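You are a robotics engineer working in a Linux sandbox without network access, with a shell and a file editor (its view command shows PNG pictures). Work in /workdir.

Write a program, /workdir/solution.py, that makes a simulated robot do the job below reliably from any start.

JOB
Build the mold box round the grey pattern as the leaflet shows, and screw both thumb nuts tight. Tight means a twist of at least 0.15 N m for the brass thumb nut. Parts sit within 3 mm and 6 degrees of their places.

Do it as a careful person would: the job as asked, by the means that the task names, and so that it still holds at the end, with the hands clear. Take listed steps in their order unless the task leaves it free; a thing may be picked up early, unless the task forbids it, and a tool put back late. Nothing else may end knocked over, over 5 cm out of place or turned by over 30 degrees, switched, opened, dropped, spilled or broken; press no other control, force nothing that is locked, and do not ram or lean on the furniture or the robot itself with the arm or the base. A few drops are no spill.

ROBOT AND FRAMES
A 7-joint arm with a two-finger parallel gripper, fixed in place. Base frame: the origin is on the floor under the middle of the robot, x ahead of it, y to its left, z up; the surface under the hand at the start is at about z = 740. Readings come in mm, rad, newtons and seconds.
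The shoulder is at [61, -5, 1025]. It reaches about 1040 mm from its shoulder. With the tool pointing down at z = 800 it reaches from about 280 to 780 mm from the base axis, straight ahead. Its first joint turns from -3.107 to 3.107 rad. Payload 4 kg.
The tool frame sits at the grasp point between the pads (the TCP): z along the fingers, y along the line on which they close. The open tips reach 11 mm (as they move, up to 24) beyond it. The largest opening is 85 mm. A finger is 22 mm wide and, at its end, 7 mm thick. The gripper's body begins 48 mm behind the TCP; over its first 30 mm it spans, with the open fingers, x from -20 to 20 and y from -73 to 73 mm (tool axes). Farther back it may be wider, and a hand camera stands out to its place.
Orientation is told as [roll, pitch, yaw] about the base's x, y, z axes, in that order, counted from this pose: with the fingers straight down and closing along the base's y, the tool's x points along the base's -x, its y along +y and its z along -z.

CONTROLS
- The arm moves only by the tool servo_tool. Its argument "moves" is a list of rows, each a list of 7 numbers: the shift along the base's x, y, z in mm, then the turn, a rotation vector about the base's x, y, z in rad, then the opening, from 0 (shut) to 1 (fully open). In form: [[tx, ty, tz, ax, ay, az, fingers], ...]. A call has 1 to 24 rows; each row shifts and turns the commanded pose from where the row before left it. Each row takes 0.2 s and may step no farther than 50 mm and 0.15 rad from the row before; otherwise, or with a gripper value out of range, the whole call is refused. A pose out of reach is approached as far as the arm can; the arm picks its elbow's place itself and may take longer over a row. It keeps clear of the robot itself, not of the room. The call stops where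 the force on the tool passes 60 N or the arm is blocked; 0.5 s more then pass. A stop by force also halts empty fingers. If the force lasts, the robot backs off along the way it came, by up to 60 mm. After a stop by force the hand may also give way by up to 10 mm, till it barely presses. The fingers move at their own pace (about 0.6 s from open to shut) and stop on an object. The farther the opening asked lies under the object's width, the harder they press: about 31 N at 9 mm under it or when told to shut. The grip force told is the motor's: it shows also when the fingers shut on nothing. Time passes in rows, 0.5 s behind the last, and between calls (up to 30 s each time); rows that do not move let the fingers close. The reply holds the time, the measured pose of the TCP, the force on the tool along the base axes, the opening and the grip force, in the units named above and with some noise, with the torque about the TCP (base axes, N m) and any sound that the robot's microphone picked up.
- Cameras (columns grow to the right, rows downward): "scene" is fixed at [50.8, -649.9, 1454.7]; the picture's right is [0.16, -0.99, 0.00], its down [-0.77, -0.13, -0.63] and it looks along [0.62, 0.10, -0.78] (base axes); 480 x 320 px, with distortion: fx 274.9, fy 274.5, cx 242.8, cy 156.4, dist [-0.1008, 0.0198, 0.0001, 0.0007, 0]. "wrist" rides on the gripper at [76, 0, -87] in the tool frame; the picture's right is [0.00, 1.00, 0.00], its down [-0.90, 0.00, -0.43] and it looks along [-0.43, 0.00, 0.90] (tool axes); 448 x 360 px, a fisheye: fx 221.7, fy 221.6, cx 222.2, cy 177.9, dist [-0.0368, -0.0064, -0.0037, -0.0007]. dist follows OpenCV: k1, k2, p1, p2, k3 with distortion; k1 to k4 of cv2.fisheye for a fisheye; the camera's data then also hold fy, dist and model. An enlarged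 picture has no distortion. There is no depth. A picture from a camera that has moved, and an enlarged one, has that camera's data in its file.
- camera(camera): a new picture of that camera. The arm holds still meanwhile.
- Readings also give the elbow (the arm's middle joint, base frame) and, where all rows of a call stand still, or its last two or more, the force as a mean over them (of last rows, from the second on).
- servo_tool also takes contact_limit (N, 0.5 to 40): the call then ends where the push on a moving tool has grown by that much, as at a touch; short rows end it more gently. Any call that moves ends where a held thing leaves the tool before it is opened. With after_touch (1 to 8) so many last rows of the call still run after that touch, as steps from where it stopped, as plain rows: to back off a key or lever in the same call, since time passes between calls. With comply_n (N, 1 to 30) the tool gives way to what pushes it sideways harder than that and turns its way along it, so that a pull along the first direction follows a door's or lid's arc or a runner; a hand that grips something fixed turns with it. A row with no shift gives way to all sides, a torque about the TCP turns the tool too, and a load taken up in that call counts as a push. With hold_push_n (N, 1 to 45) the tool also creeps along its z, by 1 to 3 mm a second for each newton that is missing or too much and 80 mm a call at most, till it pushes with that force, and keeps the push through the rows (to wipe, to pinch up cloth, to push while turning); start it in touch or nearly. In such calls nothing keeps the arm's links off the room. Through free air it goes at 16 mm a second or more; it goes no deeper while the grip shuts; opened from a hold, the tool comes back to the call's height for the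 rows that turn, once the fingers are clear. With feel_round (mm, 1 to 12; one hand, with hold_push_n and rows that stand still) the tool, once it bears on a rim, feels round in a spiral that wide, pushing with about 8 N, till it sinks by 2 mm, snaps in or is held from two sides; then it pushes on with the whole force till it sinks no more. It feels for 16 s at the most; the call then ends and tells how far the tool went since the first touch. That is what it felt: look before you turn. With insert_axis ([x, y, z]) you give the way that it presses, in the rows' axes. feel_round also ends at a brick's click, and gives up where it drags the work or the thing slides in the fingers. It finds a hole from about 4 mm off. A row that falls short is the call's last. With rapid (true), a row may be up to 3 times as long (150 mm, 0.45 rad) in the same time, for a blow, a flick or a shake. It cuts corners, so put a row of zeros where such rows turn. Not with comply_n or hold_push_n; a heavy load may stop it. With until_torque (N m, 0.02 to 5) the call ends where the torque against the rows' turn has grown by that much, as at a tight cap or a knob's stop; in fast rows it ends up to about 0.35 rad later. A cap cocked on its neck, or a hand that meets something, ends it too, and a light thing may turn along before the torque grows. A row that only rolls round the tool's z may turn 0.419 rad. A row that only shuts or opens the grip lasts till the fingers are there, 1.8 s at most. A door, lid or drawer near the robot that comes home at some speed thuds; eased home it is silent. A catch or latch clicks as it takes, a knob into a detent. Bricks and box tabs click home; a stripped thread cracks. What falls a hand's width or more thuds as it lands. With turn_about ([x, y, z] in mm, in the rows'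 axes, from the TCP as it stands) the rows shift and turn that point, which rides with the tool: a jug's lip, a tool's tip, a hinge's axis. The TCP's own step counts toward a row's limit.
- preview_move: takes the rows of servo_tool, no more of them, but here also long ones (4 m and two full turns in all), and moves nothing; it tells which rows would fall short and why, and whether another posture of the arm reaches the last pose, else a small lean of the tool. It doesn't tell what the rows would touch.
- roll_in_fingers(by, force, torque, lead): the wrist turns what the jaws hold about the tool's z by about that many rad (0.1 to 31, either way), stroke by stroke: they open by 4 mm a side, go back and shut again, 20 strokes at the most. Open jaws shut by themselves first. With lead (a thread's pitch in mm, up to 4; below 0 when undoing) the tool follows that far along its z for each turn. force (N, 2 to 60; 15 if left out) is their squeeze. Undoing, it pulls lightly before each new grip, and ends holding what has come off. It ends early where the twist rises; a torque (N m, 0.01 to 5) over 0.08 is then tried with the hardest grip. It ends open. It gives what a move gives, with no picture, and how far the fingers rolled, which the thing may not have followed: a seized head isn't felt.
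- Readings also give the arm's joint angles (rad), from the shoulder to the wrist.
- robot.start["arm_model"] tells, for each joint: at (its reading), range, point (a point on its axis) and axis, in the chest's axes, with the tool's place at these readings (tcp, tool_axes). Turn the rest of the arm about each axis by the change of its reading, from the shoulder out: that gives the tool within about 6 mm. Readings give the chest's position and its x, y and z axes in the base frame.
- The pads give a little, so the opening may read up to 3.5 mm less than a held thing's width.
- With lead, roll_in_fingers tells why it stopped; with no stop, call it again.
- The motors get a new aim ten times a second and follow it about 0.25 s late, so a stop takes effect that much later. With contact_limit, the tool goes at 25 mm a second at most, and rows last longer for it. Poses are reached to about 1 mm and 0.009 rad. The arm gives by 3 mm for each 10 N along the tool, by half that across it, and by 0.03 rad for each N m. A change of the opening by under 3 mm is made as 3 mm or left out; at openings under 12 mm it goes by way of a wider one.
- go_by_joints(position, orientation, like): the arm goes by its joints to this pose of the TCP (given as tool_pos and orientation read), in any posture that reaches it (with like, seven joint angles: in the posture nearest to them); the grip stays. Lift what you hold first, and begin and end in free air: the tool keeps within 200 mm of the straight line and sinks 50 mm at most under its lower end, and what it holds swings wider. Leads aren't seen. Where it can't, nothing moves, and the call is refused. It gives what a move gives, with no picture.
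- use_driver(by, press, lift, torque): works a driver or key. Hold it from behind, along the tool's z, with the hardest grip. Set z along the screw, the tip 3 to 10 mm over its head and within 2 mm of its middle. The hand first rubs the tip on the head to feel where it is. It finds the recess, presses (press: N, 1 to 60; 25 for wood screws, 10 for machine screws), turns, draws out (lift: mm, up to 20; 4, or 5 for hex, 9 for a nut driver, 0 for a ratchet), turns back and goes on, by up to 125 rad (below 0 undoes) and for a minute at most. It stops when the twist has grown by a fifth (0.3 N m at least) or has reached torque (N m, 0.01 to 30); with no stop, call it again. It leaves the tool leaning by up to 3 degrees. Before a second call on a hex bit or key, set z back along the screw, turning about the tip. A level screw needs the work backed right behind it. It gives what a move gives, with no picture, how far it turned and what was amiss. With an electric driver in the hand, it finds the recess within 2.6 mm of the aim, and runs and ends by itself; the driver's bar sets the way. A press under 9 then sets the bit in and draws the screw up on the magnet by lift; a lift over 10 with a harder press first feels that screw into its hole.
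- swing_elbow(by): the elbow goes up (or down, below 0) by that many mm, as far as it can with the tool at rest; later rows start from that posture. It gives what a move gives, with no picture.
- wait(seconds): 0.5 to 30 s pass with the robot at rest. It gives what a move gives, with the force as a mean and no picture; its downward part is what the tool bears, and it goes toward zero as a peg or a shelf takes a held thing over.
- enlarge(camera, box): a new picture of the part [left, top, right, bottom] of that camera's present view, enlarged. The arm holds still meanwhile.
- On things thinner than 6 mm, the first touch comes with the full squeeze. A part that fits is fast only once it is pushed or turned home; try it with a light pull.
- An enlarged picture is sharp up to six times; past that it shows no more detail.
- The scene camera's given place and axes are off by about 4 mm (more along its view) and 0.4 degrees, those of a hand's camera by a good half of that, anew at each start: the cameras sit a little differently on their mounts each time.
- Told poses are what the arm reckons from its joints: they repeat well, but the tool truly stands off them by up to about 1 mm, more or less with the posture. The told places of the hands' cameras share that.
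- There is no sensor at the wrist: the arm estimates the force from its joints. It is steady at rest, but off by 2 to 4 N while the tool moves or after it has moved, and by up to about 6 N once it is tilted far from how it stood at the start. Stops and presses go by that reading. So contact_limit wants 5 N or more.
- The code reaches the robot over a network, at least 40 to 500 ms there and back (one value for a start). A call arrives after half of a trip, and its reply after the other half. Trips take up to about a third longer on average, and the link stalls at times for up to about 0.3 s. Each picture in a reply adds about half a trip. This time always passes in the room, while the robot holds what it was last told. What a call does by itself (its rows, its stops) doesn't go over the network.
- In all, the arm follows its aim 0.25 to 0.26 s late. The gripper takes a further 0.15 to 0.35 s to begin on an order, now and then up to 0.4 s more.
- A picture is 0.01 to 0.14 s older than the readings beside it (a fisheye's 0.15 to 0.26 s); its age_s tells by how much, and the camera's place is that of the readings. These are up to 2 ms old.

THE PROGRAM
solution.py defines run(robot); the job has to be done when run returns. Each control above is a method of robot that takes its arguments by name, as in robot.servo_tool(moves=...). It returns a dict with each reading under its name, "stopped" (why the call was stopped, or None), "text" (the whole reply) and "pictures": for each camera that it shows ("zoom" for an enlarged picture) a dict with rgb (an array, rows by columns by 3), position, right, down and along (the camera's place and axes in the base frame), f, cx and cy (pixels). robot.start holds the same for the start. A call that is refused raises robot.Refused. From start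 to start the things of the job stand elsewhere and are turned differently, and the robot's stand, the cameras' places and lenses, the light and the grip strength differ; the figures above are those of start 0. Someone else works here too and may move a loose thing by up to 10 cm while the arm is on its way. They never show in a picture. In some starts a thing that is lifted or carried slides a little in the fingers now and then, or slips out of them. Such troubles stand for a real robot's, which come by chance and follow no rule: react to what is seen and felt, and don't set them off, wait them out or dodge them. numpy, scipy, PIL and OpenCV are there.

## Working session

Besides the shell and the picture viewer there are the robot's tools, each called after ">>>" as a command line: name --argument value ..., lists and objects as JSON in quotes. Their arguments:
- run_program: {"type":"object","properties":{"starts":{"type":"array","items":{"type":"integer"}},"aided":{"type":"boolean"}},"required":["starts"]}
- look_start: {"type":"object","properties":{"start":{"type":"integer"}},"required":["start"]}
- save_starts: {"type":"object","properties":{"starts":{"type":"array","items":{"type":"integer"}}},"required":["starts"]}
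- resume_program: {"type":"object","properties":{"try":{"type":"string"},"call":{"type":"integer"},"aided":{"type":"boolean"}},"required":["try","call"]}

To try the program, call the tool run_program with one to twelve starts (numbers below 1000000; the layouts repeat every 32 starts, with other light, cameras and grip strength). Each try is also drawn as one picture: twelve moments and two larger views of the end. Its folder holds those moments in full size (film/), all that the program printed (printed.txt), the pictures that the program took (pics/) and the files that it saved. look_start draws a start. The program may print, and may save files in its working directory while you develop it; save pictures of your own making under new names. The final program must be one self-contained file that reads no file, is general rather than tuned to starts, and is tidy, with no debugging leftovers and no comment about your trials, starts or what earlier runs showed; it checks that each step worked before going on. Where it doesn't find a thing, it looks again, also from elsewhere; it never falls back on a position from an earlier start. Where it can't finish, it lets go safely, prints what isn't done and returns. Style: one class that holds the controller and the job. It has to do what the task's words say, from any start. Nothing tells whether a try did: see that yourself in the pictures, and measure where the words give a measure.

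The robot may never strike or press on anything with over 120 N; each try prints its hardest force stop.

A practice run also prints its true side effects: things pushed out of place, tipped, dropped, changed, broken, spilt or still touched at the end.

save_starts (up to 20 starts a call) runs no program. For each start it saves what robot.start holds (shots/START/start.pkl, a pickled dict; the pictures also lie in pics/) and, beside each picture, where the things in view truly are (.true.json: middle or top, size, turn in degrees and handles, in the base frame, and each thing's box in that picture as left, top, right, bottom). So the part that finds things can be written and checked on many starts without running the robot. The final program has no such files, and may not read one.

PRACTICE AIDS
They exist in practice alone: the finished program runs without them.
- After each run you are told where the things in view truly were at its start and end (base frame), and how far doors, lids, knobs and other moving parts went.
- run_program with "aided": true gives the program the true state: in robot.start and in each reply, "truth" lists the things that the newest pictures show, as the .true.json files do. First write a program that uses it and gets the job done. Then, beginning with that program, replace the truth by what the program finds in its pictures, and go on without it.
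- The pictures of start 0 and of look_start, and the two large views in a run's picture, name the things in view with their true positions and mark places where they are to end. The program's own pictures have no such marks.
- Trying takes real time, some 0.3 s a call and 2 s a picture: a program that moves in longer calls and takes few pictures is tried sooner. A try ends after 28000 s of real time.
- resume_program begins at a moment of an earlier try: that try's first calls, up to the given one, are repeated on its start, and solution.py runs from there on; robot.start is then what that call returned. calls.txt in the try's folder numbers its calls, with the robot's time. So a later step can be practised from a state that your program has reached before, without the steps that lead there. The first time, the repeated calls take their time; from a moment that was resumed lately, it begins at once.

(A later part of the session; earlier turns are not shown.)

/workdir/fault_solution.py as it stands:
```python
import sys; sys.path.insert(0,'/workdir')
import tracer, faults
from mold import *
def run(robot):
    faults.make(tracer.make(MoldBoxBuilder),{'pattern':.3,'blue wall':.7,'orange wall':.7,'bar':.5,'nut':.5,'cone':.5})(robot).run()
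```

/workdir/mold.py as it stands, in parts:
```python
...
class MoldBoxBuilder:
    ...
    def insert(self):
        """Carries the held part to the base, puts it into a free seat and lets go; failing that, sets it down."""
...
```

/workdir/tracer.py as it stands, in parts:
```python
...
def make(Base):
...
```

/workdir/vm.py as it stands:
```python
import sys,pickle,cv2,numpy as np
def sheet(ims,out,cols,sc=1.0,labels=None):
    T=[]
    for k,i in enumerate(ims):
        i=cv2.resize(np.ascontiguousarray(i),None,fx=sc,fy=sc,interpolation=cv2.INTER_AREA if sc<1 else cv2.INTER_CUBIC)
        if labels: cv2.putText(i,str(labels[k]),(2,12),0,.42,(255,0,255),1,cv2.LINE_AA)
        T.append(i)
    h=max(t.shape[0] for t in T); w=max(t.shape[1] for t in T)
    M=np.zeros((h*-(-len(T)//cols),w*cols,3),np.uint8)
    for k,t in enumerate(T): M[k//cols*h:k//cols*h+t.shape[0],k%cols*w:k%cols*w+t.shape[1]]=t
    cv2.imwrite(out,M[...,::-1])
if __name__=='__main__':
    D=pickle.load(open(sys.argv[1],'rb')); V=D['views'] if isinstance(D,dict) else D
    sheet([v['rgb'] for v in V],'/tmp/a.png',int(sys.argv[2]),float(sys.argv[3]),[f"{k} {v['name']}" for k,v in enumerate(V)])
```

```bash
cd /workdir; head -60 runs/024_start71/log.txt | cut -c1-200; cat > solution.py <<'E'
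import sys; sys.path.insert(0,'/workdir')
import tracer
from mold import *
def run(robot):
    tracer.make(MoldBoxBuilder)(robot,'/workdir/runs/022_start76/state_95_blue_wall.pkl').run()
E
```

```text
   0  243 === build blue wall 03:47:14
   4  249 examine blue wall [1, 2] [ 551.6 -380.5  756.7] t102.7 y43.9 0.73 ERR [-0.37 -0.46  0.65] y-0.1 tilt 101 4s
   4  249 plan NONE [ 551.6 -380.5  756.7] t102.7 y43.9
   4  249 draw_out blue wall
   5  249 stroke 23.00898404787298 [ 641.7 -293.8  751.5] t90.0 y43.9 [90.04 86.71  0.  ] [ 551.6 -380.5  782.7] t180.0 y45.8 (0, True)
   7  258   stop touch [551.7, -381.1, 783.1] [-0.4, 0.0, 2.5]
  11  273 drawn to [ 641.7 -293.8  751.5] t90.0 y43.9
  11  273 === build blue wall 03:47:48
  15  280 examine blue wall [3, 4] [ 628.8 -306.6  751.5] t90.0 y45.9 0.68 ERR [-0.25 -0.6   0.54] y-0.1 tilt 90 3s
  16  280 plan 7.72 [ 604.3 -331.9  772. ] t126.0 y45.9 roll 4.89 str -100 44 57 False grip [ 4.1  0.  40.5] t90.0 y0.0 0.1s
  22  294   stop touch [604.7, -333.0, 769.4] [0.4, -3.7, 0.0]
  25  300 picked w 43.9 [ 5.4  0.  40.5] t90.0 y-0.2
  25  300 plan 6.02 [ 629.2 -307.2  846.6] t180.0 y-21.6 roll 3.26 str -75 5 18 False grip [-0.  -0.  41.3] t90.0 y0.0 0.2s
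  27  300 plan 4.12 [ 603.2 -296.9  839.4] t126.0 y-21.6 roll 3.35 str -363 5 18 False grip [-11.2   0.   42.7] t144.0 y180.0 0.1s
  28  300 rest at [ 629.2 -307.2  805.3] t90.0 y162.0 1.2s
  31  309 grip 6 [ 5.3   0.05 40.29] ax [   3. 1000.] 0.71 ERR [ 0.29  0.52 -0.41] y-89.0 tilt 90
  33  312   stop touch [622.6, -325.7, 841.1] [1.1, -0.7, -1.4]
  35  318 === build blue wall 03:48:22
  39  326 examine blue wall [7, 8] [ 629.5 -307.2  805.3] t90.0 y-91.9 0.77 ERR [-0.48 -0.24  0.27] y-44.9 tilt 90 3s
  40  326 plan 4.10 [ 603.5 -297.   839.4] t126.0 y-21.4 roll 3.35 str -363 5 18 False grip [-11.2   0.   42.7] t144.0 y-180.0 0.1s
  46  338 picked w 5.0 [-11.5   0.   42.6] t143.8 y180.0
  46  338 plan 0.06 [ 629.1 -307.8  799.4] t180.0 y46.3 roll 4.45 str -83 5 18 True grip [-0.   0.  28.3] t180.0 y0.0 0.0s
  47  338 rest at [ 629.1 -307.8  771.1] t0.0 y46.3 0.8s
  50  346 grip 10 [-11.82   0.11  42.61] ax [-593.    1.] 0.73 ERR [ 0.25  0.06 -1.27] y0.1 tilt 0
  52  349   stop touch [605.6, -334.1, 799.0] [0.0, -2.3, 0.0]
  54  355 === build blue wall 03:48:52
  58  362 examine blue wall [11, 12] [ 629.4 -308.3  771.1] t0.0 y46.6 0.82 ERR [-0.63 -0.32  0.12] y-0.4 tilt 0 4s
  58  362 plan 0.06 [ 629.4 -308.3  799.4] t180.0 y46.6 roll 4.45 str -82 5 18 True grip [-0.   0.  28.3] t180.0 y0.0 0.0s
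  64  374 picked w 5.0 [ 0.5  0.  27.6] t179.6 y-0.0
  68  383 grip 14 [ 0.91  0.21 27.58] ax [-7.  1.] 0.77 ERR [ 0.44  0.63 -6.01] y0.2 tilt 1
  69  383 base 15 [ 394.26 -507.57] 45.00 0.85 ERR [ 0.21  0.83 -0.27] y-0.0 tilt 0
  72  390 grip 16 [ 1.22  0.28 27.59] ax [-5.  4.] 0.75 ERR [ 1.25  0.48 -5.52] y0.2 tilt 1
  73  390 base 17 [ 394.25 -507.58] 45.02 0.79 ERR [ 0.22  0.83 -0.27] y0.0 tilt 0
  79  398 align 3 [ 0.05 -0.05 -0.06] 2.7 mrad roll 1.76 str -80
  80  398   stop touch [422.2, -534.3, 816.0] [-1.3, 0.2, 0.8]
  80  400 lower True blue wall [ 0.05 -0.35  5.14]
  82  402 === build blue wall 03:49:37
  85  406 base 19 [ 394.32 -507.85] 44.99 0.73 ERR [-0.42  0.56 -0.26] y-0.0 tilt 0
  87  409 examine blue wall [18, 20] onbase [ 0.1 38.2 17.6] t0.0 y180.0 0.78 ERR [-0.62  0.32 -0.09] y-0.1 tilt 0 1s
  87  409 === build blue wall 03:49:44
  90  411 base 22 [ 394.28 -507.43] 45.06 0.74 ERR [-0.86 -0.31 -0.26] y0.1 tilt 0
  92  414 examine blue wall [21, 23] onbase [  0.2 -38.1  18. ] t0.4 y-179.9 0.76 ERR [-0.25 -0.12  0.29] y0.2 tilt 0 1s
  92  414 === build orange wall 03:49:48
  96  423 examine orange wall [24, 25] [ 258.5 -678.8  771.1] t0.0 y135.0 0.76 ERR [-0.45  0.22  0.12] y-0.0 tilt 0 1s
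  96  423 plan 0.07 [ 258.5 -678.8  803.4] t180.0 y-45.0 roll 3.64 str -23 5 18 True grip [ 0.   0.  32.3] t180.0 y-180.0 0.0s
 102  434 picked w 5.0 [-1.7  0.  32.2] t179.7 y-180.0
 105  439 grip 27 [-1.76  0.15 32.18] ax [-6. -2.] 0.74 ERR [-0.44 -0.13 -0.42] y0.0 tilt 0
 106  439 base 28 [ 394.3  -507.89] 44.99 0.80 ERR [-0.58  0.41 -0.26] y-0.0 tilt 0
 109  444 grip 29 [-1.77  0.22 32.17] ax [-7. -4.] 0.82 ERR [-0.44 -0.13 -0.14] y-0.1 tilt 0
 110  444 base 30 [ 394.37 -507.85] 44.94 0.81 ERR [-0.55  0.34 -0.26] y-0.1 tilt 0
 118  454 align 4 [ 0.14  0.43 -0.03] 9.3 mrad roll 3.28 str -112
 120  460   stop touch [424.8, -480.1, 815.5] [-1.6, -1.7, 1.0]
 120  461 lower True orange wall [-0.06  0.13  0.07]
 122  464 === build orange wall 03:50:28
 125  467 base 32 [ 394.57 -507.88] 45.00 0.80 ERR [ 0.01  0.45 -0.27] y-0.0 tilt 0
 127  472 examine orange wall [31, 33] onbase [41.4 -0.4 18. ] t0.2 y90.0 0.85 ERR [-0.13  0.16  0.26] y-0.0 tilt 0 1s
 127  472 === build orange wall 03:50:33
 131  481 examine orange wall [34, 35] [ 302.4 -635.1  771.1] t0.0 y135.0 0.79 ERR [-0.57 -0.07  0.12] y0.0 tilt 0 2s
 131  481 plan 0.07 [ 302.4 -635.1  803.4] t180.0 y-45.0 roll 3.56 str -50 5 18 True grip [ 0.  -0.  32.3] t180.0 y180.0 0.0s
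 137  492 picked w 5.0 [-0.7  0.  32. ] t179.9 y-180.0
```

View /workdir/runs/024_start71/film.png

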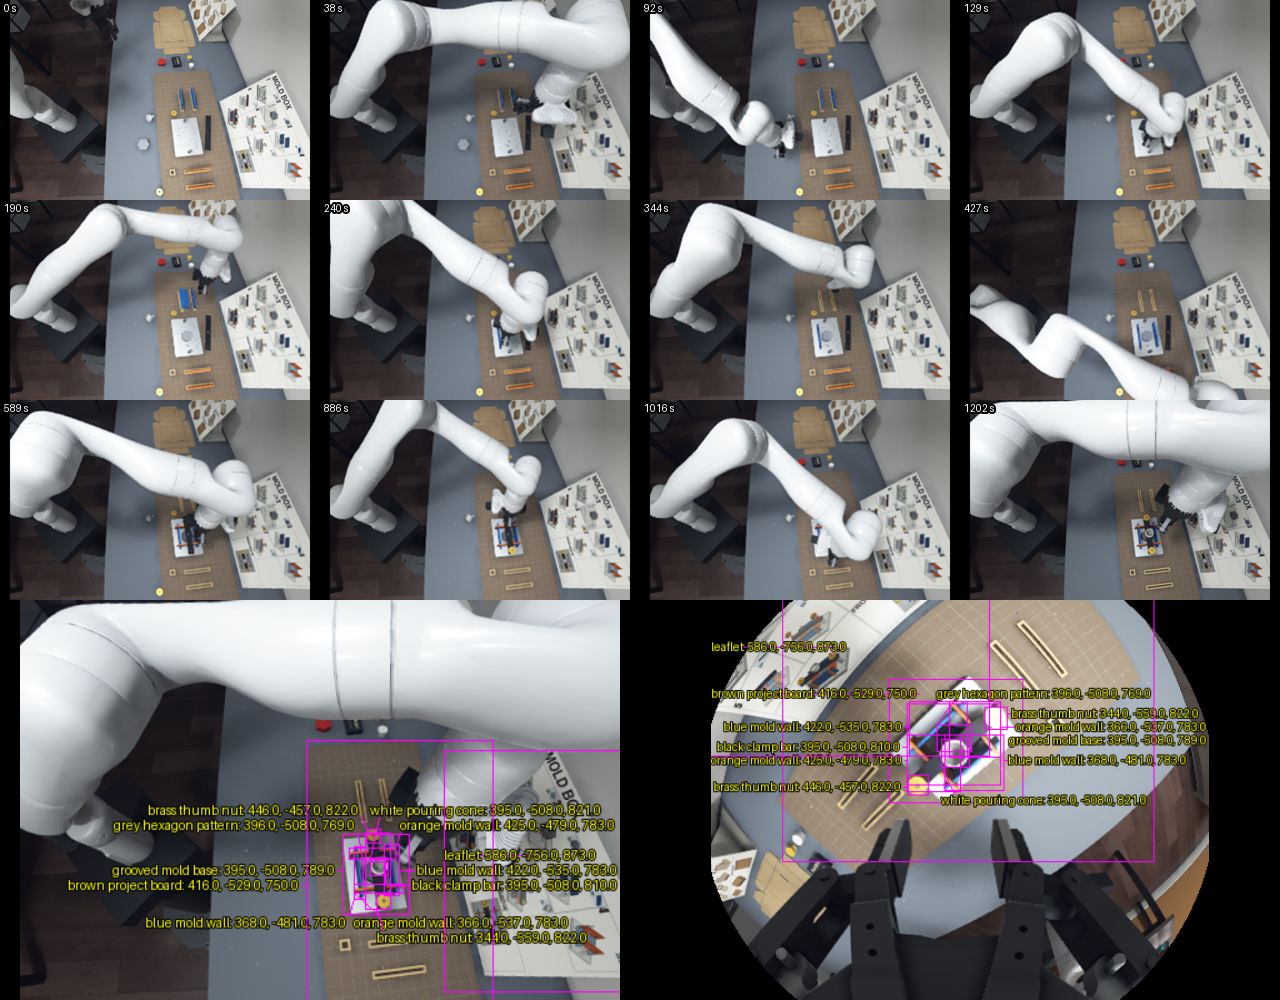

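```bash
cd /workdir; cp fault_solution.py solution.py; nproc
```

```text
2
```

>>> run_program --starts '[72,76,77,98,99,102,106,107]' --aided true

```text
start 72: the program ran to its end; ended at 1331 s after 584 calls; force stops 0; side effects: none; picture: runs/025_start72/film.png
truly, at the start (base frame, mm): grooved mold base middle [430.0, -472.0, 789.0], turned -135.0 degrees; grey hexagon pattern middle [431.0, -288.0, 757.0], turned 57.0 degrees; blue mold wall middle [564.0, -338.0, 771.0], turned -135.0 degrees; orange mold wall middle [338.0, -600.0, 771.0], turned -45.0 degrees; blue mold wall middle [610.0, -384.0, 771.0], turned -135.0 degrees; orange mold wall middle [294.0, -643.0, 771.0], turned -45.0 degrees; black clamp bar middle [515.0, -557.0, 754.0], turned -135.0 degrees; white pouring cone middle [184.0, -614.0, 767.0], turned 2.0 degrees; brass thumb nut middle [299.0, -426.0, 756.0], turned 94.0 degrees; brass thumb nut middle [175.0, -518.0, 754.0], turned -138.0 degrees; small red hexagon middle [702.0, -94.0, 748.0], turned -135.0 degrees
truly, at the end (base frame, mm): grooved mold base middle [430.0, -472.0, 789.0], turned -135.0 degrees; grey hexagon pattern middle [431.0, -473.0, 769.0], turned 45.0 degrees; blue mold wall middle [404.0, -445.0, 783.0], turned 45.0 degrees; orange mold wall middle [401.0, -501.0, 783.0], turned 135.0 degrees; blue mold wall middle [457.0, -499.0, 783.0], turned 45.0 degrees; orange mold wall middle [460.0, -444.0, 783.0], turned -45.0 degrees; black clamp bar middle [430.0, -473.0, 810.0], turned -135.0 degrees; white pouring cone middle [431.0, -473.0, 821.0], turned 17.0 degrees; brass thumb nut middle [481.0, -422.0, 822.0], turned 147.0 degrees; brass thumb nut middle [379.0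, -523.0, 822.0], turned 55.0 degrees; brown project board middle [451.0, -494.0, 750.0], turned -135.0 degrees; leaflet middle [647.0, -695.0, 873.0], turned -134.0 degrees
truly, parts that move: brown kit box inner wall turns from 90 (shut) to 0 (open) degrees: -0 at the start, -0 to -0 on the way, -0 at the end; brown kit box left front ear turns from 90 (shut) to 0 (open) degrees: -0 at the start, -0 to -0 on the way, -0 at the end
While trying to put in pattern 1: the pattern slipped out of the fingers.
While trying to put in orange wall 1: the orange wall slipped out of the fingers.
While trying to put in orange wall 1: the orange wall does not go in as it is held.
While trying to put in orange wall 2: the orange wall slipped out of the fingers.
While trying to put in nut 1: the nut slipped out of the fingers.
The mold box is built and both nuts are tight.

start 76: the program ran to its end; ended at 1268 s after 525 calls; force stops 0; side effects: none; picture: runs/025_start76/film.png
truly, at the start (base frame, mm): grooved mold base middle [638.0, 120.0, 789.0], turned -90.0 degrees; grey hexagon pattern middle [441.0, 43.0, 748.0], turned -44.0 degrees; blue mold wall middle [638.0, 310.0, 771.0], turned -90.0 degrees; orange mold wall middle [663.0, -35.0, 771.0], turned 0.0 degrees; blue mold wall middle [703.0, 310.0, 771.0], turned -90.0 degrees; orange mold wall middle [663.0, -97.0, 771.0], turned 0.0 degrees; black clamp bar middle [792.0, 149.0, 754.0], turned 96.0 degrees; white pouring cone middle [531.0, 25.0, 767.0], turned -52.0 degrees; brass thumb nut middle [549.0, -70.0, 756.0], turned -21.0 degrees; brass thumb nut middle [451.0, -95.0, 747.0], turned -2.0 degrees; brown project board middle [668.0, 120.0, 750.0], turned -90.0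 degrees
truly, at the end (base frame, mm): grooved mold base middle [638.0, 120.0, 789.0], turned -90.0 degrees; grey hexagon pattern middle [639.0, 120.0, 769.0], turned -90.0 degrees; blue mold wall middle [600.0, 119.0, 783.0], turned -90.0 degrees; orange mold wall middle [639.0, 79.0, 783.0], turned 0.0 degrees; blue mold wall middle [676.0, 120.0, 783.0], turned -90.0 degrees; orange mold wall middle [639.0, 161.0, 783.0], turned 0.0 degrees; black clamp bar middle [638.0, 120.0, 810.0], turned 90.0 degrees; white pouring cone middle [638.0, 119.0, 821.0], turned -113.0 degrees; brass thumb nut middle [638.0, 192.0, 822.0], turned -81.0 degrees; brass thumb nut middle [638.0, 48.0, 822.0], turned -16.0 degrees; brown project board middle [668.0, 120.0, 750.0], turned -90.0 degrees; leaflet middle [940.0, 120.0, 873.0], turned -90.0 degrees
While trying to put in blue wall 1: the blue wall slipped out of the fingers.
While trying to put in blue wall 2: the blue wall slipped out of the fingers.
While trying to put in bar 1: the bar does not go in as it is held.
While trying to put in cone 1: the cone slipped out of the fingers.
The mold box is built and both nuts are tight.

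start 77: the program ran to its end; ended at 1520 s after 641 calls; force stops 0; side effects: none; picture: runs/025_start77/film.png
truly, at the start (base frame, mm): grooved mold base middle [430.0, -472.0, 789.0], turned -135.0 degrees; grey hexagon pattern middle [500.0, -271.0, 757.0], turned -162.0 degrees; blue mold wall middle [564.0, -338.0, 771.0], turned -135.0 degrees; orange mold wall middle [338.0, -600.0, 771.0], turned -45.0 degrees; blue mold wall middle [610.0, -384.0, 771.0], turned -135.0 degrees; orange mold wall middle [294.0, -643.0, 771.0], turned -45.0 degrees; black clamp bar middle [468.0, -634.0, 754.0], turned -114.0 degrees; white pouring cone middle [218.0, -398.0, 758.0], turned 172.0 degrees; brass thumb nut middle [310.0, -291.0, 747.0], turned 33.0 degrees; brass thumb nut middle [282.0, -364.0, 747.0], turned 100.0 degrees; brown project board middle [451.0, -494.0, 750.0], turned -135.0 degrees
truly, at the end (base frame, mm): grooved mold base middle [430.0, -473.0, 789.0], turned -135.0 degrees; grey hexagon pattern middle [430.0, -473.0, 769.0], turned -135.0 degrees; blue mold wall middle [403.0, -446.0, 783.0], turned 45.0 degrees; orange mold wall middle [459.0, -444.0, 783.0], turned -45.0 degrees; blue mold wall middle [457.0, -499.0, 783.0], turned 45.0 degrees; orange mold wall middle [401.0, -502.0, 783.0], turned 135.0 degrees; black clamp bar middle [430.0, -473.0, 810.0], turned -135.0 degrees; white pouring cone middle [430.0, -472.0, 821.0], turned -172.0 degrees; brass thumb nut middle [481.0, -422.0, 822.0], turned 32.0 degrees; brass thumb nut middle [379.0, -523.0, 822.0], turned 99.0 degrees; brown project board middle [451.0, -494.0, 750.0], turned -135.0 degrees; leaflet middle [658.0, -677.0, 873.0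], turned -135.0 degrees
truly, parts that move: brown kit box inner wall turns from 90 (shut) to 0 (open) degrees: -0 at the start, -0 to -0 on the way, -0 at the end; brown kit box wall top turns from 90 (shut) to 0 (open) degrees: -0 at the start, -0 to -0 on the way, -0 at the end
While trying to put in blue wall 1: the blue wall slipped out of the fingers.
While trying to put in orange wall 2: the orange wall slipped out of the fingers.
While trying to put in bar 1: the bar slipped out of the fingers.
The mold box is built and both nuts are tight.

start 98: the program ran to its end; ended at 1557 s after 668 calls; force stops 0; side effects: none; picture: runs/025_start98/film.png
truly, at the start (base frame, mm): grooved mold base middle [638.0, 20.0, 789.0], turned -90.0 degrees; grey hexagon pattern middle [477.0, 241.0, 748.0], turned 149.0 degrees; blue mold wall middle [638.0, 210.0, 771.0], turned -90.0 degrees; orange mold wall middle [663.0, -135.0, 771.0], turned 0.0 degrees; blue mold wall middle [703.0, 210.0, 771.0], turned -90.0 degrees; orange mold wall middle [663.0, -197.0, 771.0], turned 0.0 degrees; black clamp bar middle [765.0, 5.0, 754.0], turned -112.0 degrees; white pouring cone middle [490.0, -39.0, 752.0], turned 44.0 degrees; brass thumb nut middle [504.0, 156.0, 756.0], turned 79.0 degrees; brass thumb nut middle [497.0, -134.0, 752.0], turned 60.0 degrees
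truly, at the end (base frame, mm): grooved mold base middle [638.0, 19.0, 789.0], turned -90.0 degrees; grey hexagon pattern middle [638.0, 20.0, 769.0], turned 90.0 degrees; blue mold wall middle [600.0, 20.0, 783.0], turned -90.0 degrees; orange mold wall middle [637.0, -21.0, 783.0], turned 0.0 degrees; blue mold wall middle [676.0, 20.0, 783.0], turned 90.0 degrees; orange mold wall middle [638.0, 61.0, 783.0], turned 0.0 degrees; black clamp bar middle [637.0, 20.0, 810.0], turned -90.0 degrees; white pouring cone middle [638.0, 20.0, 821.0], turned -37.0 degrees; brass thumb nut middle [638.0, -53.0, 822.0], turned 37.0 degrees; brass thumb nut middle [638.0, 91.0, 822.0], turned 88.0 degrees; brown project board middle [668.0, 20.0, 750.0], turned -90.0 degrees; leaflet middle [947.0, -13.0, 873.0], turned -90.0 degrees
truly, parts that move: brown kit box inner wall turns from 90 (shut) to 0 (open) degrees: -0 at the start, -0 to -0 on the way, -0 at the end
While trying to put in blue wall 2: the blue wall slipped out of the fingers.
While trying to put in orange wall 1: the orange wall does not go in as it is held.
While trying to put in bar 1: the bar slipped out of the fingers.
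While trying to put in bar 1: the bar slipped out of the fingers.
The mold box is built and both nuts are tight.

start 99: the program ran to its end; ended at 1381 s after 573 calls; force stops 0; side effects: none; picture: runs/025_start99/film.png
truly, at the start (base frame, mm): grooved mold base middle [20.0, -638.0, 789.0], turned -180.0 degrees; grey hexagon pattern middle [-79.0, -420.0, 748.0], turned -38.0 degrees; blue mold wall middle [210.0, -638.0, 771.0], turned -180.0 degrees; orange mold wall middle [-135.0, -663.0, 771.0], turned -90.0 degrees; blue mold wall middle [210.0, -703.0, 771.0], turned -180.0 degrees; orange mold wall middle [-197.0, -663.0, 771.0], turned -90.0 degrees; black clamp bar middle [61.0, -796.0, 754.0], turned -175.0 degrees; white pouring cone middle [-16.0, -529.0, 767.0], turned 50.0 degrees; brass thumb nut middle [265.0, -552.0, 756.0], turned 74.0 degrees; brass thumb nut middle [177.0, -504.0, 756.0], turned 6.0 degrees
truly, at the end (base frame, mm): grooved mold base middle [23.0, -639.0, 789.0], turned -176.0 degrees; grey hexagon pattern middle [23.0, -638.0, 769.0], turned 4.0 degrees; blue mold wall middle [21.0, -601.0, 783.0], turned 4.0 degrees; orange mold wall middle [-18.0, -642.0, 783.0], turned -86.0 degrees; blue mold wall middle [25.0, -677.0, 783.0], turned 4.0 degrees; orange mold wall middle [64.0, -637.0, 783.0], turned -86.0 degrees; black clamp bar middle [24.0, -639.0, 810.0], turned 4.0 degrees; white pouring cone middle [23.0, -639.0, 821.0], turned 40.0 degrees; brass thumb nut middle [95.0, -634.0, 822.0], turned 57.0 degrees; brass thumb nut middle [-49.0, -644.0, 822.0], turned -22.0 degrees; brown project board middle [20.0, -668.0, 750.0], turned -180.0 degrees; leaflet middle [-3.0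, -944.0, 873.0], turned -179.0 degrees
truly, parts that move: brown kit box inner wall turns from 90 (shut) to 0 (open) degrees: -0 at the start, -0 to -0 on the way, -0 at the end; brown kit box left front ear turns from 90 (shut) to 0 (open) degrees: -0 at the start, -0 to -0 on the way, -0 at the end; brown kit box wall top turns from 90 (shut) to 0 (open) degrees: -0 at the start, -0 to -0 on the way, -0 at the end
While trying to find the base: the base is nowhere to be seen.
While trying to put in blue wall 2: the blue wall slipped out of the fingers.
While trying to put in orange wall 1: the orange wall slipped out of the fingers.
The mold box is built and both nuts are tight.

start 102: the program ran to its end; ended at 5824 s after 3051 calls; force stops 0; side effects: none; picture: runs/025_start102/film.png
truly, at the start (base frame, mm): grooved mold base middle [70.0, -638.0, 789.0], turned -180.0 degrees; grey hexagon pattern middle [144.0, -426.0, 748.0], turned -45.0 degrees; blue mold wall middle [260.0, -638.0, 771.0], turned -180.0 degrees; orange mold wall middle [-85.0, -663.0, 771.0], turned -90.0 degrees; blue mold wall middle [260.0, -703.0, 771.0], turned -180.0 degrees; orange mold wall middle [-147.0, -663.0, 771.0], turned -90.0 degrees; black clamp bar middle [25.0, -791.0, 754.0], turned 1.0 degrees; white pouring cone middle [-53.0, -461.0, 758.0], turned 61.0 degrees; brass thumb nut middle [322.0, -571.0, 756.0], turned 90.0 degrees; brass thumb nut middle [-108.0, -544.0, 756.0], turned -167.0 degrees; small red hexagon middle [530.0, -563.0, 748.0], turned -180.0 degrees; brown project board middle [70.0, -668.0, 750.0], turned -180.0 degrees; black packet middle [524.0, -653.0, 749.0], turned -177.0 degrees
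truly, at the end (base frame, mm): grooved mold base middle [69.0, -639.0, 789.0], turned 180.0 degrees; grey hexagon pattern middle [70.0, -639.0, 769.0], turned -60.0 degrees; blue mold wall middle [70.0, -601.0, 783.0], turned 180.0 degrees; orange mold wall middle [29.0, -639.0, 783.0], turned -90.0 degrees; blue mold wall middle [70.0, -677.0, 783.0], turned 0.0 degrees; orange mold wall middle [111.0, -640.0, 783.0], turned -90.0 degrees; black clamp bar middle [69.0, -639.0, 810.0], turned -1.0 degrees; white pouring cone middle [-53.0, -461.0, 758.0], turned 61.0 degrees; brass thumb nut middle [24.0, -645.0, 822.0], turned 56.0 degrees; brass thumb nut middle [-3.0, -638.0, 822.0], turned -112.0 degrees; brown project board middle [70.0, -668.0, 750.0], turned -180.0 degrees; leaflet middle [70.0, -940.0, 873.0], turned -180.0 degrees
truly, parts that move: brown kit box inner wall turns from 90 (shut) to 0 (open) degrees: -0 at the start, -0 to -0 on the way, -0 at the end; brown kit box wall top turns from 90 (shut) to 0 (open) degrees: -0 at the start, -0 to -0 on the way, -0 at the end
While trying to put in pattern 1: the pattern slipped out of the fingers.
While trying to put in pattern 1: the pattern slipped out of the fingers.
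While trying to put in blue wall 1: the blue wall slipped out of the fingers.
While trying to put in orange wall 1: the orange wall slipped out of the fingers.
While trying to put in nut 1: the nut slipped out of the fingers.
While trying to put in nut 1: the nut slipped out of the fingers.
While trying to put in nut 1: the nut is no longer where it was.
While trying to put in nut 1: the nut does not go in as it is held.
While trying to put in nut 1: the nut does not go in as it is held.
While trying to put in nut 1: the nut slipped out of the fingers.
While trying to put in nut 1: the nut is no longer where it was.
While trying to put in nut 1: the nut is nowhere to be seen.
While trying to put in nut 1: there is no room to grip the nut.
While trying to put in nut 1: the nut is nowhere to be seen.
While trying to put in nut 1: there is no room to grip the nut.
While trying to put in nut 1: there is no room to grip the nut.
While trying to put in nut 1: the nut is nowhere to be seen.
While trying to put in nut 1: the nut is nowhere to be seen.
While trying to put in nut 1: the nut is nowhere to be seen.
While trying to put in nut 1: there is no room to grip the nut.
While trying to put in nut 1: the nut is nowhere to be seen.
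While trying to put in nut 1: there is no room to grip the nut.
While trying to put in nut 1: the nut is no longer where it was.
While trying to put in nut 1: there is no room to grip the nut.
While trying to put in nut 1: the nut is no longer where it was.
While trying to put in nut 1: there is no room to grip the nut.
While trying to put in nut 1: the nut is no longer where it was.
While trying to put in nut 1: the nut is no longer where it was.
Not done: put in nut 1, put in nut 2, tighten nut 1, tighten nut 2, put in cone 1.

start 106: the program ran to its end; ended at 1829 s after 845 calls; force stops 0; side effects: none; picture: runs/025_start106/film.png
truly, at the start (base frame, mm): grooved mold base middle [638.0, 120.0, 789.0], turned -90.0 degrees; grey hexagon pattern middle [450.0, 146.0, 748.0], turned 171.0 degrees; blue mold wall middle [638.0, 310.0, 771.0], turned -90.0 degrees; orange mold wall middle [663.0, -35.0, 771.0], turned 0.0 degrees; blue mold wall middle [703.0, 310.0, 771.0], turned -90.0 degrees; orange mold wall middle [663.0, -97.0, 771.0], turned 0.0 degrees; black clamp bar middle [751.0, -121.0, 754.0], turned -83.0 degrees; white pouring cone middle [539.0, -103.0, 767.0], turned -131.0 degrees; brass thumb nut middle [449.0, -10.0, 747.0], turned 23.0 degrees; brass thumb nut middle [543.0, 29.0, 756.0], turned -152.0 degrees; brown project board middle [668.0, 120.0, 750.0], turned -90.0 degrees
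truly, at the end (base frame, mm): grooved mold base middle [638.0, 120.0, 789.0], turned -90.0 degrees; grey hexagon pattern middle [639.0, 120.0, 769.0], turned 90.0 degrees; blue mold wall middle [600.0, 120.0, 783.0], turned -90.0 degrees; orange mold wall middle [638.0, 79.0, 783.0], turned 0.0 degrees; blue mold wall middle [676.0, 120.0, 783.0], turned -90.0 degrees; orange mold wall middle [639.0, 161.0, 783.0], turned 0.0 degrees; black clamp bar middle [639.0, 120.0, 810.0], turned 90.0 degrees; white pouring cone middle [638.0, 120.0, 821.0], turned -114.0 degrees; brass thumb nut middle [638.0, 48.0, 822.0], turned 152.0 degrees; brass thumb nut middle [638.0, 192.0, 822.0], turned -149.0 degrees; brown project board middle [668.0, 120.0, 750.0], turned -90.0 degrees; leaflet middle [942.0, 166.0, 873.0], turned -90.0 degrees
While trying to put in blue wall 1: the blue wall slipped out of the fingers.
While trying to put in orange wall 1: the orange wall does not go in as it is held.
While trying to put in orange wall 1: the orange wall does not go in as it is held.
While trying to put in orange wall 1: the orange wall slipped out of the fingers.
While trying to put in bar 1: the bar slipped out of the fingers.
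While trying to put in nut 1: the nut slipped out of the fingers.
While trying to put in nut 2: the arm did not get to where it should.
While trying to put in nut 2: the arm did not get to where it should.
While trying to put in nut 2: the arm did not get to where it should.
While trying to put in nut 2: the arm did not get to where it should.
While trying to put in nut 2: the arm did not get to where it should.
The mold box is built and both nuts are tight.

start 107: the program ran to its end; ended at 1285 s after 553 calls; force stops 0; side effects: none; picture: runs/025_start107/film.png
truly, at the start (base frame, mm): grooved mold base middle [465.0, -508.0, 789.0], turned -135.0 degrees; grey hexagon pattern middle [319.0, -465.0, 757.0], turned -111.0 degrees; blue mold wall middle [600.0, -373.0, 771.0], turned -135.0 degrees; orange mold wall middle [373.0, -635.0, 771.0], turned -45.0 degrees; blue mold wall middle [646.0, -419.0, 771.0], turned -135.0 degrees; orange mold wall middle [330.0, -679.0, 771.0], turned -45.0 degrees; black clamp bar middle [550.0, -593.0, 754.0], turned -135.0 degrees; white pouring cone middle [217.0, -640.0, 767.0], turned 13.0 degrees; brass thumb nut middle [487.0, -210.0, 747.0], turned -146.0 degrees; brass thumb nut middle [254.0, -518.0, 751.0], turned 158.0 degrees
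truly, at the end (base frame, mm): grooved mold base middle [466.0, -508.0, 789.0], turned -135.0 degrees; grey hexagon pattern middle [466.0, -508.0, 769.0], turned -135.0 degrees; blue mold wall middle [492.0, -534.0, 783.0], turned 45.0 degrees; orange mold wall middle [436.0, -536.0, 783.0], turned 135.0 degrees; blue mold wall middle [439.0, -481.0, 783.0], turned 45.0 degrees; orange mold wall middle [494.0, -478.0, 783.0], turned -45.0 degrees; black clamp bar middle [466.0, -508.0, 810.0], turned -135.0 degrees; white pouring cone middle [465.0, -508.0, 821.0], turned 28.0 degrees; brass thumb nut middle [415.0, -558.0, 822.0], turned -134.0 degrees; brass thumb nut middle [517.0, -457.0, 822.0], turned 134.0 degrees; brown project board middle [487.0, -529.0, 750.0], turned -135.0 degrees; leaflet middle [697.0, -715.0, 873.0], turned -136.0 degrees
truly, parts that move: brown kit box inner wall turns from 90 (shut) to 0 (open) degrees: -0 at the start, -0 to -0 on the way, -0 at the end; brown kit box left front ear turns from 90 (shut) to 0 (open) degrees: -0 at the start, -0 to -0 on the way, -0 at the end
While trying to put in pattern 1: the pattern slipped out of the fingers.
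While trying to put in orange wall 1: the orange wall slipped out of the fingers.
While trying to put in nut 1: the nut slipped out of the fingers.
The mold box is built and both nuts are tight.
```

```bash
cd /workdir; grep -n "=== build nut" runs/025_start102/log.txt | head -20; awk '/=== build nut/{f=1} f' runs/025_start102/log.txt | grep -v "^ *[0-9]* *[0-9]* base " | head -130 | cut -c1-190
```

```text
170: 396  690 === build nut 04:16:37
180: 418  722 === build nut 04:16:58
190: 447  763 === build nut 04:17:37
201: 474  800 === build nut 04:18:17
213: 500  835 === build nut 04:19:02
224: 530  876 === build nut 04:19:46
235: 556  912 === build nut 04:20:26
245: 576  937 === build nut 04:20:48
256: 609  992 === build nut 04:21:30
312: 709 1231 === build nut 04:28:36
372: 821 1446 === build nut 04:34:59
406: 897 1606 === build nut 04:39:44
417: 917 1632 === build nut 04:40:09
455:1068 1906 === build nut 04:43:49
496:1244 2227 === build nut 04:48:00
521:1351 2430 === build nut 04:50:44
561:1528 2761 === build nut 04:54:58
576:1587 2931 === build nut 04:58:15
606:1706 3159 === build nut 05:01:32
647:1877 3472 === build nut 05:05:45
 396  690 === build nut 04:16:37
 400  696 examine nut [121, 122] [-107.8 -544.1  755.3] t0.0 y0.0 0.82 ERR [ 0.23 -0.14 -0.73] y0.0 tilt 0 1s
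 400  696 plan 0.04 [-107.8 -544.1  775.6] t180.0 y-30.0 roll 4.49 str -163 28 41 True grip [ 0.   0.  20.3] t180.0 y-30.0 0.1s
 406  706 picked w 26.8 [-0.  0. 20.] t179.7 y-30.0
 408  710 FAULT drop nut [ -95.2 -555.8  825.1] t171.1 y-29.8
 411  714 !!! While trying to put in nut 1: the nut slipped out of the fingers.
 411  714 recover
 413  716 === build bar 04:16:54
 418  722 examine bar [124, 126] onbase [-0.2  0.2 44.3] t0.4 y179.9 0.67 ERR [-0.7   0.65 -1.38] y-0.2 tilt 0 1s
 418  722 === build nut 04:16:58
 422  729 examine nut [127, 128] [-127.3 -528.6  750.8] t0.8 y0.0 0.66 ERR [-0.31 -0.56 -5.18] y0.0 tilt 180 1s
 422  729 plan 0.24 [-127.1 -528.8  775.2] t179.2 y-75.0 roll 3.74 str -169 28 41 True grip [-0.   0.  24.3] t180.0 y-75.0 0.2s
 428  740 picked w 27.2 [-1.2  0.  24.2] t179.7 y-75.1
 431  744 grip 130 [-1.1   0.12 23.7 ] ax [-6.  3.] 0.64 ERR [0.49 0.42 5.29] y0.0 tilt 179
 435  749 grip 132 [-0.98  0.17 23.55] ax [-8.  4.] 0.63 ERR [0.33 0.21 4.74] y0.0 tilt 179
 444  758 align 4 [-0.58  0.3  -0.51] 4.6 mrad roll 3.23 str -74
 445  761 lower True nut [ 0.12 -0.1  -6.01]
 447  763 === build nut 04:17:37
 452  769 examine nut [134, 136] onbase [72.3 -0.5 52.2] t0.8 y165.0 0.73 ERR [-0.32 -0.48 -5.54] y-0.0 tilt 180 1s
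 452  769 plan 0.06 [  -2.  -637.5  836.8] t179.2 y-0.1 roll 4.80 str -83 28 41 True grip [ 0.  -0.  20.3] t180.0 y15.0 0.1s
 458  777 picked w 26.8 [-0.8 -0.  18.6] t179.8 y14.7
 462  784 grip 138 [-1.02  0.01 18.73] ax [-3. -1.] 0.63 ERR [0.22 0.38 5.92] y-0.0 tilt 179
 466  788 grip 140 [-0.88 -0.06 18.62] ax [-6. -1.] 0.66 ERR [-0.74 -0.38  6.02] y-0.0 tilt 179
 471  794 align 2 [ 0.21  0.02 -0.48] 1.5 mrad roll 3.23 str -75
 472  797 lower True nut [-0.29 -0.08 -5.68]
 474  800 === build nut 04:18:17
 479  805 examine nut [142, 144] onbase [71.9  0.2 52.1] t0.9 y75.0 0.72 ERR [ 0.16 -0.44 -5.6 ] y-0.0 tilt 180 1s
 479  805 plan 0.06 [  -1.5 -638.6  836.7] t179.1 y0.0 roll 4.80 str -81 28 41 True grip [-0.  -0.  20.3] t180.0 y105.0 0.1s
 485  814 picked w 26.8 [-0.3 -0.  19.2] t179.7 y104.9
 485  814 FAULT slide nut [-1.5  0.  -2.8]
 488  819 grip 146 [-0.92  0.02 19.26] ax [4. 0.] 0.67 ERR [-0.65 -0.16  5.66] y-0.0 tilt 179
 492  824 grip 148 [-0.75 -0.06 19.07] ax [ 1. -1.] 0.64 ERR [-0.38  0.06  5.87] y0.0 tilt 179
 497  830 align 2 [ 0.05 -0.16 -0.44] 6.4 mrad roll 3.24 str -78
 498  833 lower True nut [ 0.25  0.04 -6.04]
 500  835 === build nut 04:19:02
 505  841 examine nut [150, 152] onbase [71.8  0.3 52.2] t0.9 y-15.1 0.70 ERR [ 0.   -0.61 -5.54] y0.0 tilt 180 1s
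 505  841 plan 0.06 [  -1.7 -638.7  836.8] t179.1 y-0.1 roll 4.80 str -81 28 41 True grip [-0.   0.  20.3] t180.0 y-165.0 0.1s
 511  850 picked w 27.2 [-0.7  0.  19.2] t179.8 y-164.9
 514  855 grip 154 [-0.81  0.06 19.01] ax [ 1. -0.] 0.63 ERR [-0.29 -0.04  4.91] y0.0 tilt 179
 518  860 grip 156 [-0.69  0.07 18.95] ax [-1. -2.] 0.65 ERR [ 0.33 -0.35  5.25] y0.0 tilt 179
 527  871 align 4 [-0.13 -0.33  0.58] 4.5 mrad roll 3.24 str -77
 528  873 lower True nut [-0.13 -0.03 -6.02]
 530  876 === build nut 04:19:46
 535  882 examine nut [158, 160] onbase [72.5  0.3 52.2] t0.7 y-105.3 0.67 ERR [-0.63 -0.42 -5.5 ] y-0.0 tilt 180 1s
 535  882 plan 0.06 [  -2.4 -638.5  836.8] t179.3 y-0.2 roll 4.80 str -81 28 41 True grip [ 0.   0.  20.3] t180.0 y-75.0 0.1s
 541  890 picked w 27.2 [ 0.8  0.  18.6] t180.0 y-75.0
 544  896 grip 162 [ 1.03  0.04 18.4 ] ax [-7. -3.] 0.68 ERR [-0.63 -0.24  4.9 ] y0.0 tilt 179
 548  901 grip 164 [ 1.    0.07 18.44] ax [-12.  -3.] 0.63 ERR [-0.09  0.41  5.55] y0.0 tilt 180
 553  907 align 2 [-0.03 -0.14 -0.02] 5.4 mrad roll 3.24 str -76
 554  910 lower True nut [-0.63 -0.24 -5.82]
 556  912 === build nut 04:20:26
 561  918 examine nut [166, 168] onbase [72.   0.3 52.4] t0.7 y165.1 0.69 ERR [ 0.08 -0.24 -5.31] y0.0 tilt 180 1s
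 561  918 plan 0.06 [  -1.7 -638.3  837. ] t179.3 y0.0 roll 4.80 str -82 28 41 True grip [ 0.   0.  20.3] t180.0 y15.0 0.1s
 568  928 picked w 27.2 [ 0.1  0.  20. ] t179.9 y15.1
 569  929 !!! While trying to put in nut 1: the nut slipped out of the fingers.
 569  929 recover
 571  932 === build bar 04:20:43
 576  937 examine bar [170, 172] onbase [-0.4 -0.3 44.8] t0.5 y-179.9 0.57 ERR [ 0.28  0.04 -0.96] y0.2 tilt 0 1s
 576  937 === build nut 04:20:48
 584  951 examine FAILED nut 176 [  -2. -639.  784.] 0.35 3s
 593  965 examine FAILED nut 181 [ -13. -632.  779.] 0.46 3s
 600  977 examine FAILED nut 185 [  93. -585.  779.] 0.40 3s
 604  984 examine nut [186, 187] [ 321.9 -571.1  755.3] t0.0 y-1.1 0.84 ERR [-0.15 -0.09 -0.73] y0.0 tilt 0 1s
 604  984 plan 0.01 [ 321.9 -571.1  775.6] t180.0 y-46.1 roll 3.48 str -104 28 41 True grip [ 0.   0.  20.3] t180.0 y-45.0 0.0s
 607  989 !!! While trying to put in nut 1: the nut is no longer where it was.
 607  989 recover
 609  992 === build nut 04:21:30
 611  994 examine FAILED nut 189 [ 322. -571.  755.] 0.02 0s
 617 1003 examine nut [191, 192] [ 228.1 -563.8  755.3] t0.0 y1.3 0.84 ERR [ 0.13  0.24 -0.73] y-0.0 tilt 0 1s
 617 1003 plan 0.00 [ 228.1 -563.8  775.6] t180.0 y-73.7 roll 3.14 str -144 28 41 True grip [ 0.   0.  20.3] t180.0 y-75.0 0.0s
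 623 1012 picked w 27.2 [ 0.   0.  20.5] t179.8 y-75.1
 626 1017 grip 194 [-0.25  0.1  19.88] ax [-0.  1.] 0.88 ERR [ 0.51 -0.06  0.18] y0.0 tilt 1
 630 1022 grip 196 [-0.24  0.1  19.93] ax [-2. -1.] 0.87 ERR [0.12 0.58 0.03] y0.0 tilt 0
 639 1033 align 4 [-0.57  0.32 -0.4 ] 1.8 mrad roll 3.24 str -77
 640 1033   stop touch [-2.9, -637.7, 856.0] [0.7, -0.2, 1.7]
 641 1035 grip 198 [-0.2   0.1  19.89] ax [-4. -2.] 0.90 ERR [-0.54 -0.04 -0.11] y-0.0 tilt 0
 642 1035   <servo_tool> ['the tool went since the first touch: [1.5, -1.0, -0.1]'] [-1.5, -639.1, 855.6]
 643 1054   stop touch [-1.4, -639.8, 855.9] [-0.6, -1.8, 0.1]
 644 1056 grip 199 [-0.01  0.11 19.57] ax [-1. -0.] 0.88 ERR [ 0.92  0.51 -0.32] y-0.0 tilt 0
 645 1056   <servo_tool> ['the tool went since the first touch: [3.8, -3.3, -0.1]'] [2.7, -643.4, 855.7]
 646 1075   stop touch [1.3, -643.3, 855.7] [0.9, -1.3, 1.3]
 647 1076 grip 200 [-0.01  0.1  19.38] ax [-0.  2.] 0.91 ERR [ 0.29 -0.2  -0.32] y-0.0 tilt 0
 647 1076 lower False nut [ 3.47 -5.03  8.06]
 651 1082 grip 201 [-0.    0.09 19.36] ax [3. 1.] 0.86 ERR [ 0.11 -0.21  0.26] y-0.0 tilt 1
 655 1088 grip 203 [-0.02  0.09 19.38] ax [3. 1.] 0.86 ERR [ 0.31 -0.11  0.08] y-0.0 tilt 1
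 662 1096 align 3 [ 0.1   0.01 -0.05] 2.1 mrad roll 3.24 str -79
 663 1096   stop touch [-2.0, -638.8, 855.5] [0.7, 0.0, 1.6]
 664 1098 grip 205 [-0.1   0.09 19.49] ax [1. 2.] 0.88 ERR [-0.23  0.09 -0.02] y0.0 tilt 0
 665 1098   <servo_tool> ['the tool went since the first touch: [2.5, -4.5, 0.0]'] [0.4, -643.3, 855.6]
 666 1118   stop touch [1.1, -643.6, 855.4] [0.0, -1.3, 0.2]
 667 1119 grip 206 [ 0.24  0.1  18.83] ax [10.  2.] 0.87 ERR [ 0.08  0.1  -0.58] y0.0 tilt 2
 668 1119   <servo_tool> ['the tool went since the first touch: [1.7, -3.7, -0.2]'] [3.1, -647.5, 855.0]
 669 1139   stop touch [1.4, -646.6, 855.1] [1.6, -2.0, 2.1]
 670 1140 grip 207 [-0.08  0.08 19.18] ax [18.  4.] 0.84 ERR [-0.29  0.55  0.07] y-0.0 tilt 2
 670 1140 lower False nut [ 3.36 -8.4   7.66]
 674 1146 grip 208 [ 0.05  0.08 18.95] ax [22.  6.] 0.86 ERR [ 0.31  0.04 -0.25] y-0.0 tilt 1
 678 1151 grip 210 [ 0.11  0.08 18.88] ax [23.  5.] 0.90 ERR [ 0.49  0.14 -1.01] y0.0 tilt 1
 687 1162 align 4 [-0.14 -0.2   0.06] 1.1 mrad roll 3.24 str -86
 688 1162   stop touch [-2.0, -638.6, 855.0] [1.7, -0.8, 1.6]
 689 1164 grip 212 [ 0.11  0.08 18.87] ax [23.  5.] 0.88 ERR [ 0.15  0.15 -0.14] y0.0 tilt 1
 690 1164   <servo_tool> ['the tool went since the first touch: [2.9, -3.2, 0.0]'] [0.9, -641.9, 855.2]
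 691 1183   stop touch [0.7, -642.1, 855.1] [-0.3, -1.0, 1.0]
 692 1185 grip 213 [ 0.09  0.09 18.73] ax [25.  4.] 0.89 ERR [ 0.65  0.43 -0.36] y0.0 tilt 1
 693 1185   <servo_tool> ['the tool went since the first touch: [0.9, -3.4, -0.1]'] [1.5, -645.5, 855.2]
 694 1205   stop touch [-0.5, -645.0, 854.8] [2.5, -1.2, -0.7]
 695 1206 grip 214 [ 0.25  0.12 18.37] ax [36.  1.] 0.85 ERR [ 0.89  0.6  -0.41] y0.0 tilt 2
 695 1206 lower False nut [ 1.38 -7.45  8.18]
 696 1210 plan 0.00 [  -4.  -544.6  775.6] t180.0 y-89.5 roll 3.27 str -183 28 41 True grip [ 0.   0.  20.3] t180.0 y-75.0 0.0s
 696 1210 rest at [  -4.  -544.6  755.3] t0.0 y-14.5 1.1s
 698 1213 grip 215 [ 0.15  0.14 18.44] ax [39. -1.] 0.79 ERR [-0.    0.54 -0.18] y0.0 tilt 2
 700 1217   stop touch [-3.8, -543.5, 775.3] [1.7, -1.4, 2.1]
 702 1222 !!! While trying to put in nut 1: the nut does not go in as it is held.
 702 1222 recover
 704 1225 === build bar 04:28:31
 709 1231 examine bar [216, 218] onbase [-0.2  0.1 44.7] t1.0 y179.7 0.62 ERR [ 0.09  0.41 -1.04] y-0.2 tilt 0 1s
 709 1231 === build nut 04:28:36
 716 1243 examine FAILED nut 222 [  -2. -638.  828.] 0.27 3s
 725 1257 examine FAILED nut 227 [   8. -634.  774.] 0.34 3s
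 729 1264 examine nut [228, 229] [  -3.9 -543.1  755.3] t0.0 y0.8 0.83 ERR [ 0.09 -0.14 -0.73] y0.0 tilt 0 2s
 729 1264 plan 0.01 [  -3.9 -543.1  775.6] t180.0 y-89.2 roll 3.27 str -185 28 41 True grip [ 0.  -0.  20.3] t180.0 y-90.0 0.0s
 735 1274 picked w 27.2 [ 0.1  0.  19.3] t179.6 y-89.7
 735 1274 FAULT slide nut [-2.8  0.  -3. ]
 738 1278 grip 231 [-0.78  0.12 19.25] ax [-1. -3.] 0.90 ERR [-0.76 -0.33  0.46] y0.0 tilt 0
 742 1282 grip 233 [-0.78  0.12 19.26] ax [-1. -2.] 0.89 ERR [-0.37  0.07  0.76] y-0.0 tilt 0
 751 1293 align 4 [ 0.16 -0.24  0.27] 6.6 mrad roll 3.25 str -77
 752 1293   stop touch [-1.8, -638.8, 854.6] [0.3, -1.3, 2.0]
 753 1295 grip 235 [-0.73  0.1  19.2 ] ax [-3. -2.] 0.88 ERR [-0.85 -0.2   0.6 ] y-0.0 tilt 1
 754 1295   <servo_tool> ['the tool went since the first touch: [13.8, -4.3, -0.3]'] [11.6, -643.4, 854.3]
 755 1305   stop touch [11.5, -643.5, 854.2] [1.5, -2.7, 0.2]
 756 1307 grip 236 [-0.35  0.11 18.46] ax [ 4. -4.] 0.88 ERR [0.34 0.61 0.27] y-0.0 tilt 1
```

```bash
cd /workdir; cat rv.py; OMP_NUM_THREADS=1 python rv.py 025_start102 3 1 127 128 134 136 176 222
```

```text
"""dev: restore a logged view"""
import pickle,glob,types,sys
from mold import *
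from vm import sheet
from dev import draw
np.set_printoptions(precision=2,suppress=True,linewidth=200)
_c={}
def get(run,n):
    run=run if run.startswith('runs') else 'runs/'+run
    if run not in _c:
        f=(glob.glob(run+'/start.pkl') or glob.glob(run+'/state_*.pkl'))[0]
        _c[run]=MoldBoxBuilder(types.SimpleNamespace(start=pickle.load(open(f,'rb'))['start']))
    m=_c[run]; D=pickle.load(open('%s/v%03d.pkl'%(run,n),'rb')); m.__dict__.update(D['state']); return m,D['view']
def over(m,v,sc=1,extra=()):
    items=[(n,p,m.screens(v,n,p)) for n,p in m.fixed_things()+list(extra)]
    if v['held']: items.append((v['held'][0],v['tool']@v['held'][1],m.screens(v,v['held'][0],v['tool']@v['held'][1])))
    return draw(m,v,items,sc)
def ps(P): return None if P is None else '%s t%.1f y%.1f'%(P[:3,3].round(2),np.degrees(np.arccos(np.clip(P[2,2],-1,1))),np.degrees(np.arctan2(P[1,0],P[0,0])))
if __name__=='__main__':
    run=sys.argv[1]; ims=[]; L=[]
    for a in sys.argv[4:]:
        m,v=get(run,int(a.rstrip('r'))); ims.append(v['rgb'] if a.endswith('r') else over(m,v)); L.append(a)
    sheet(ims,'/tmp/a.png',int(sys.argv[2]),float(sys.argv[3]),L)
```

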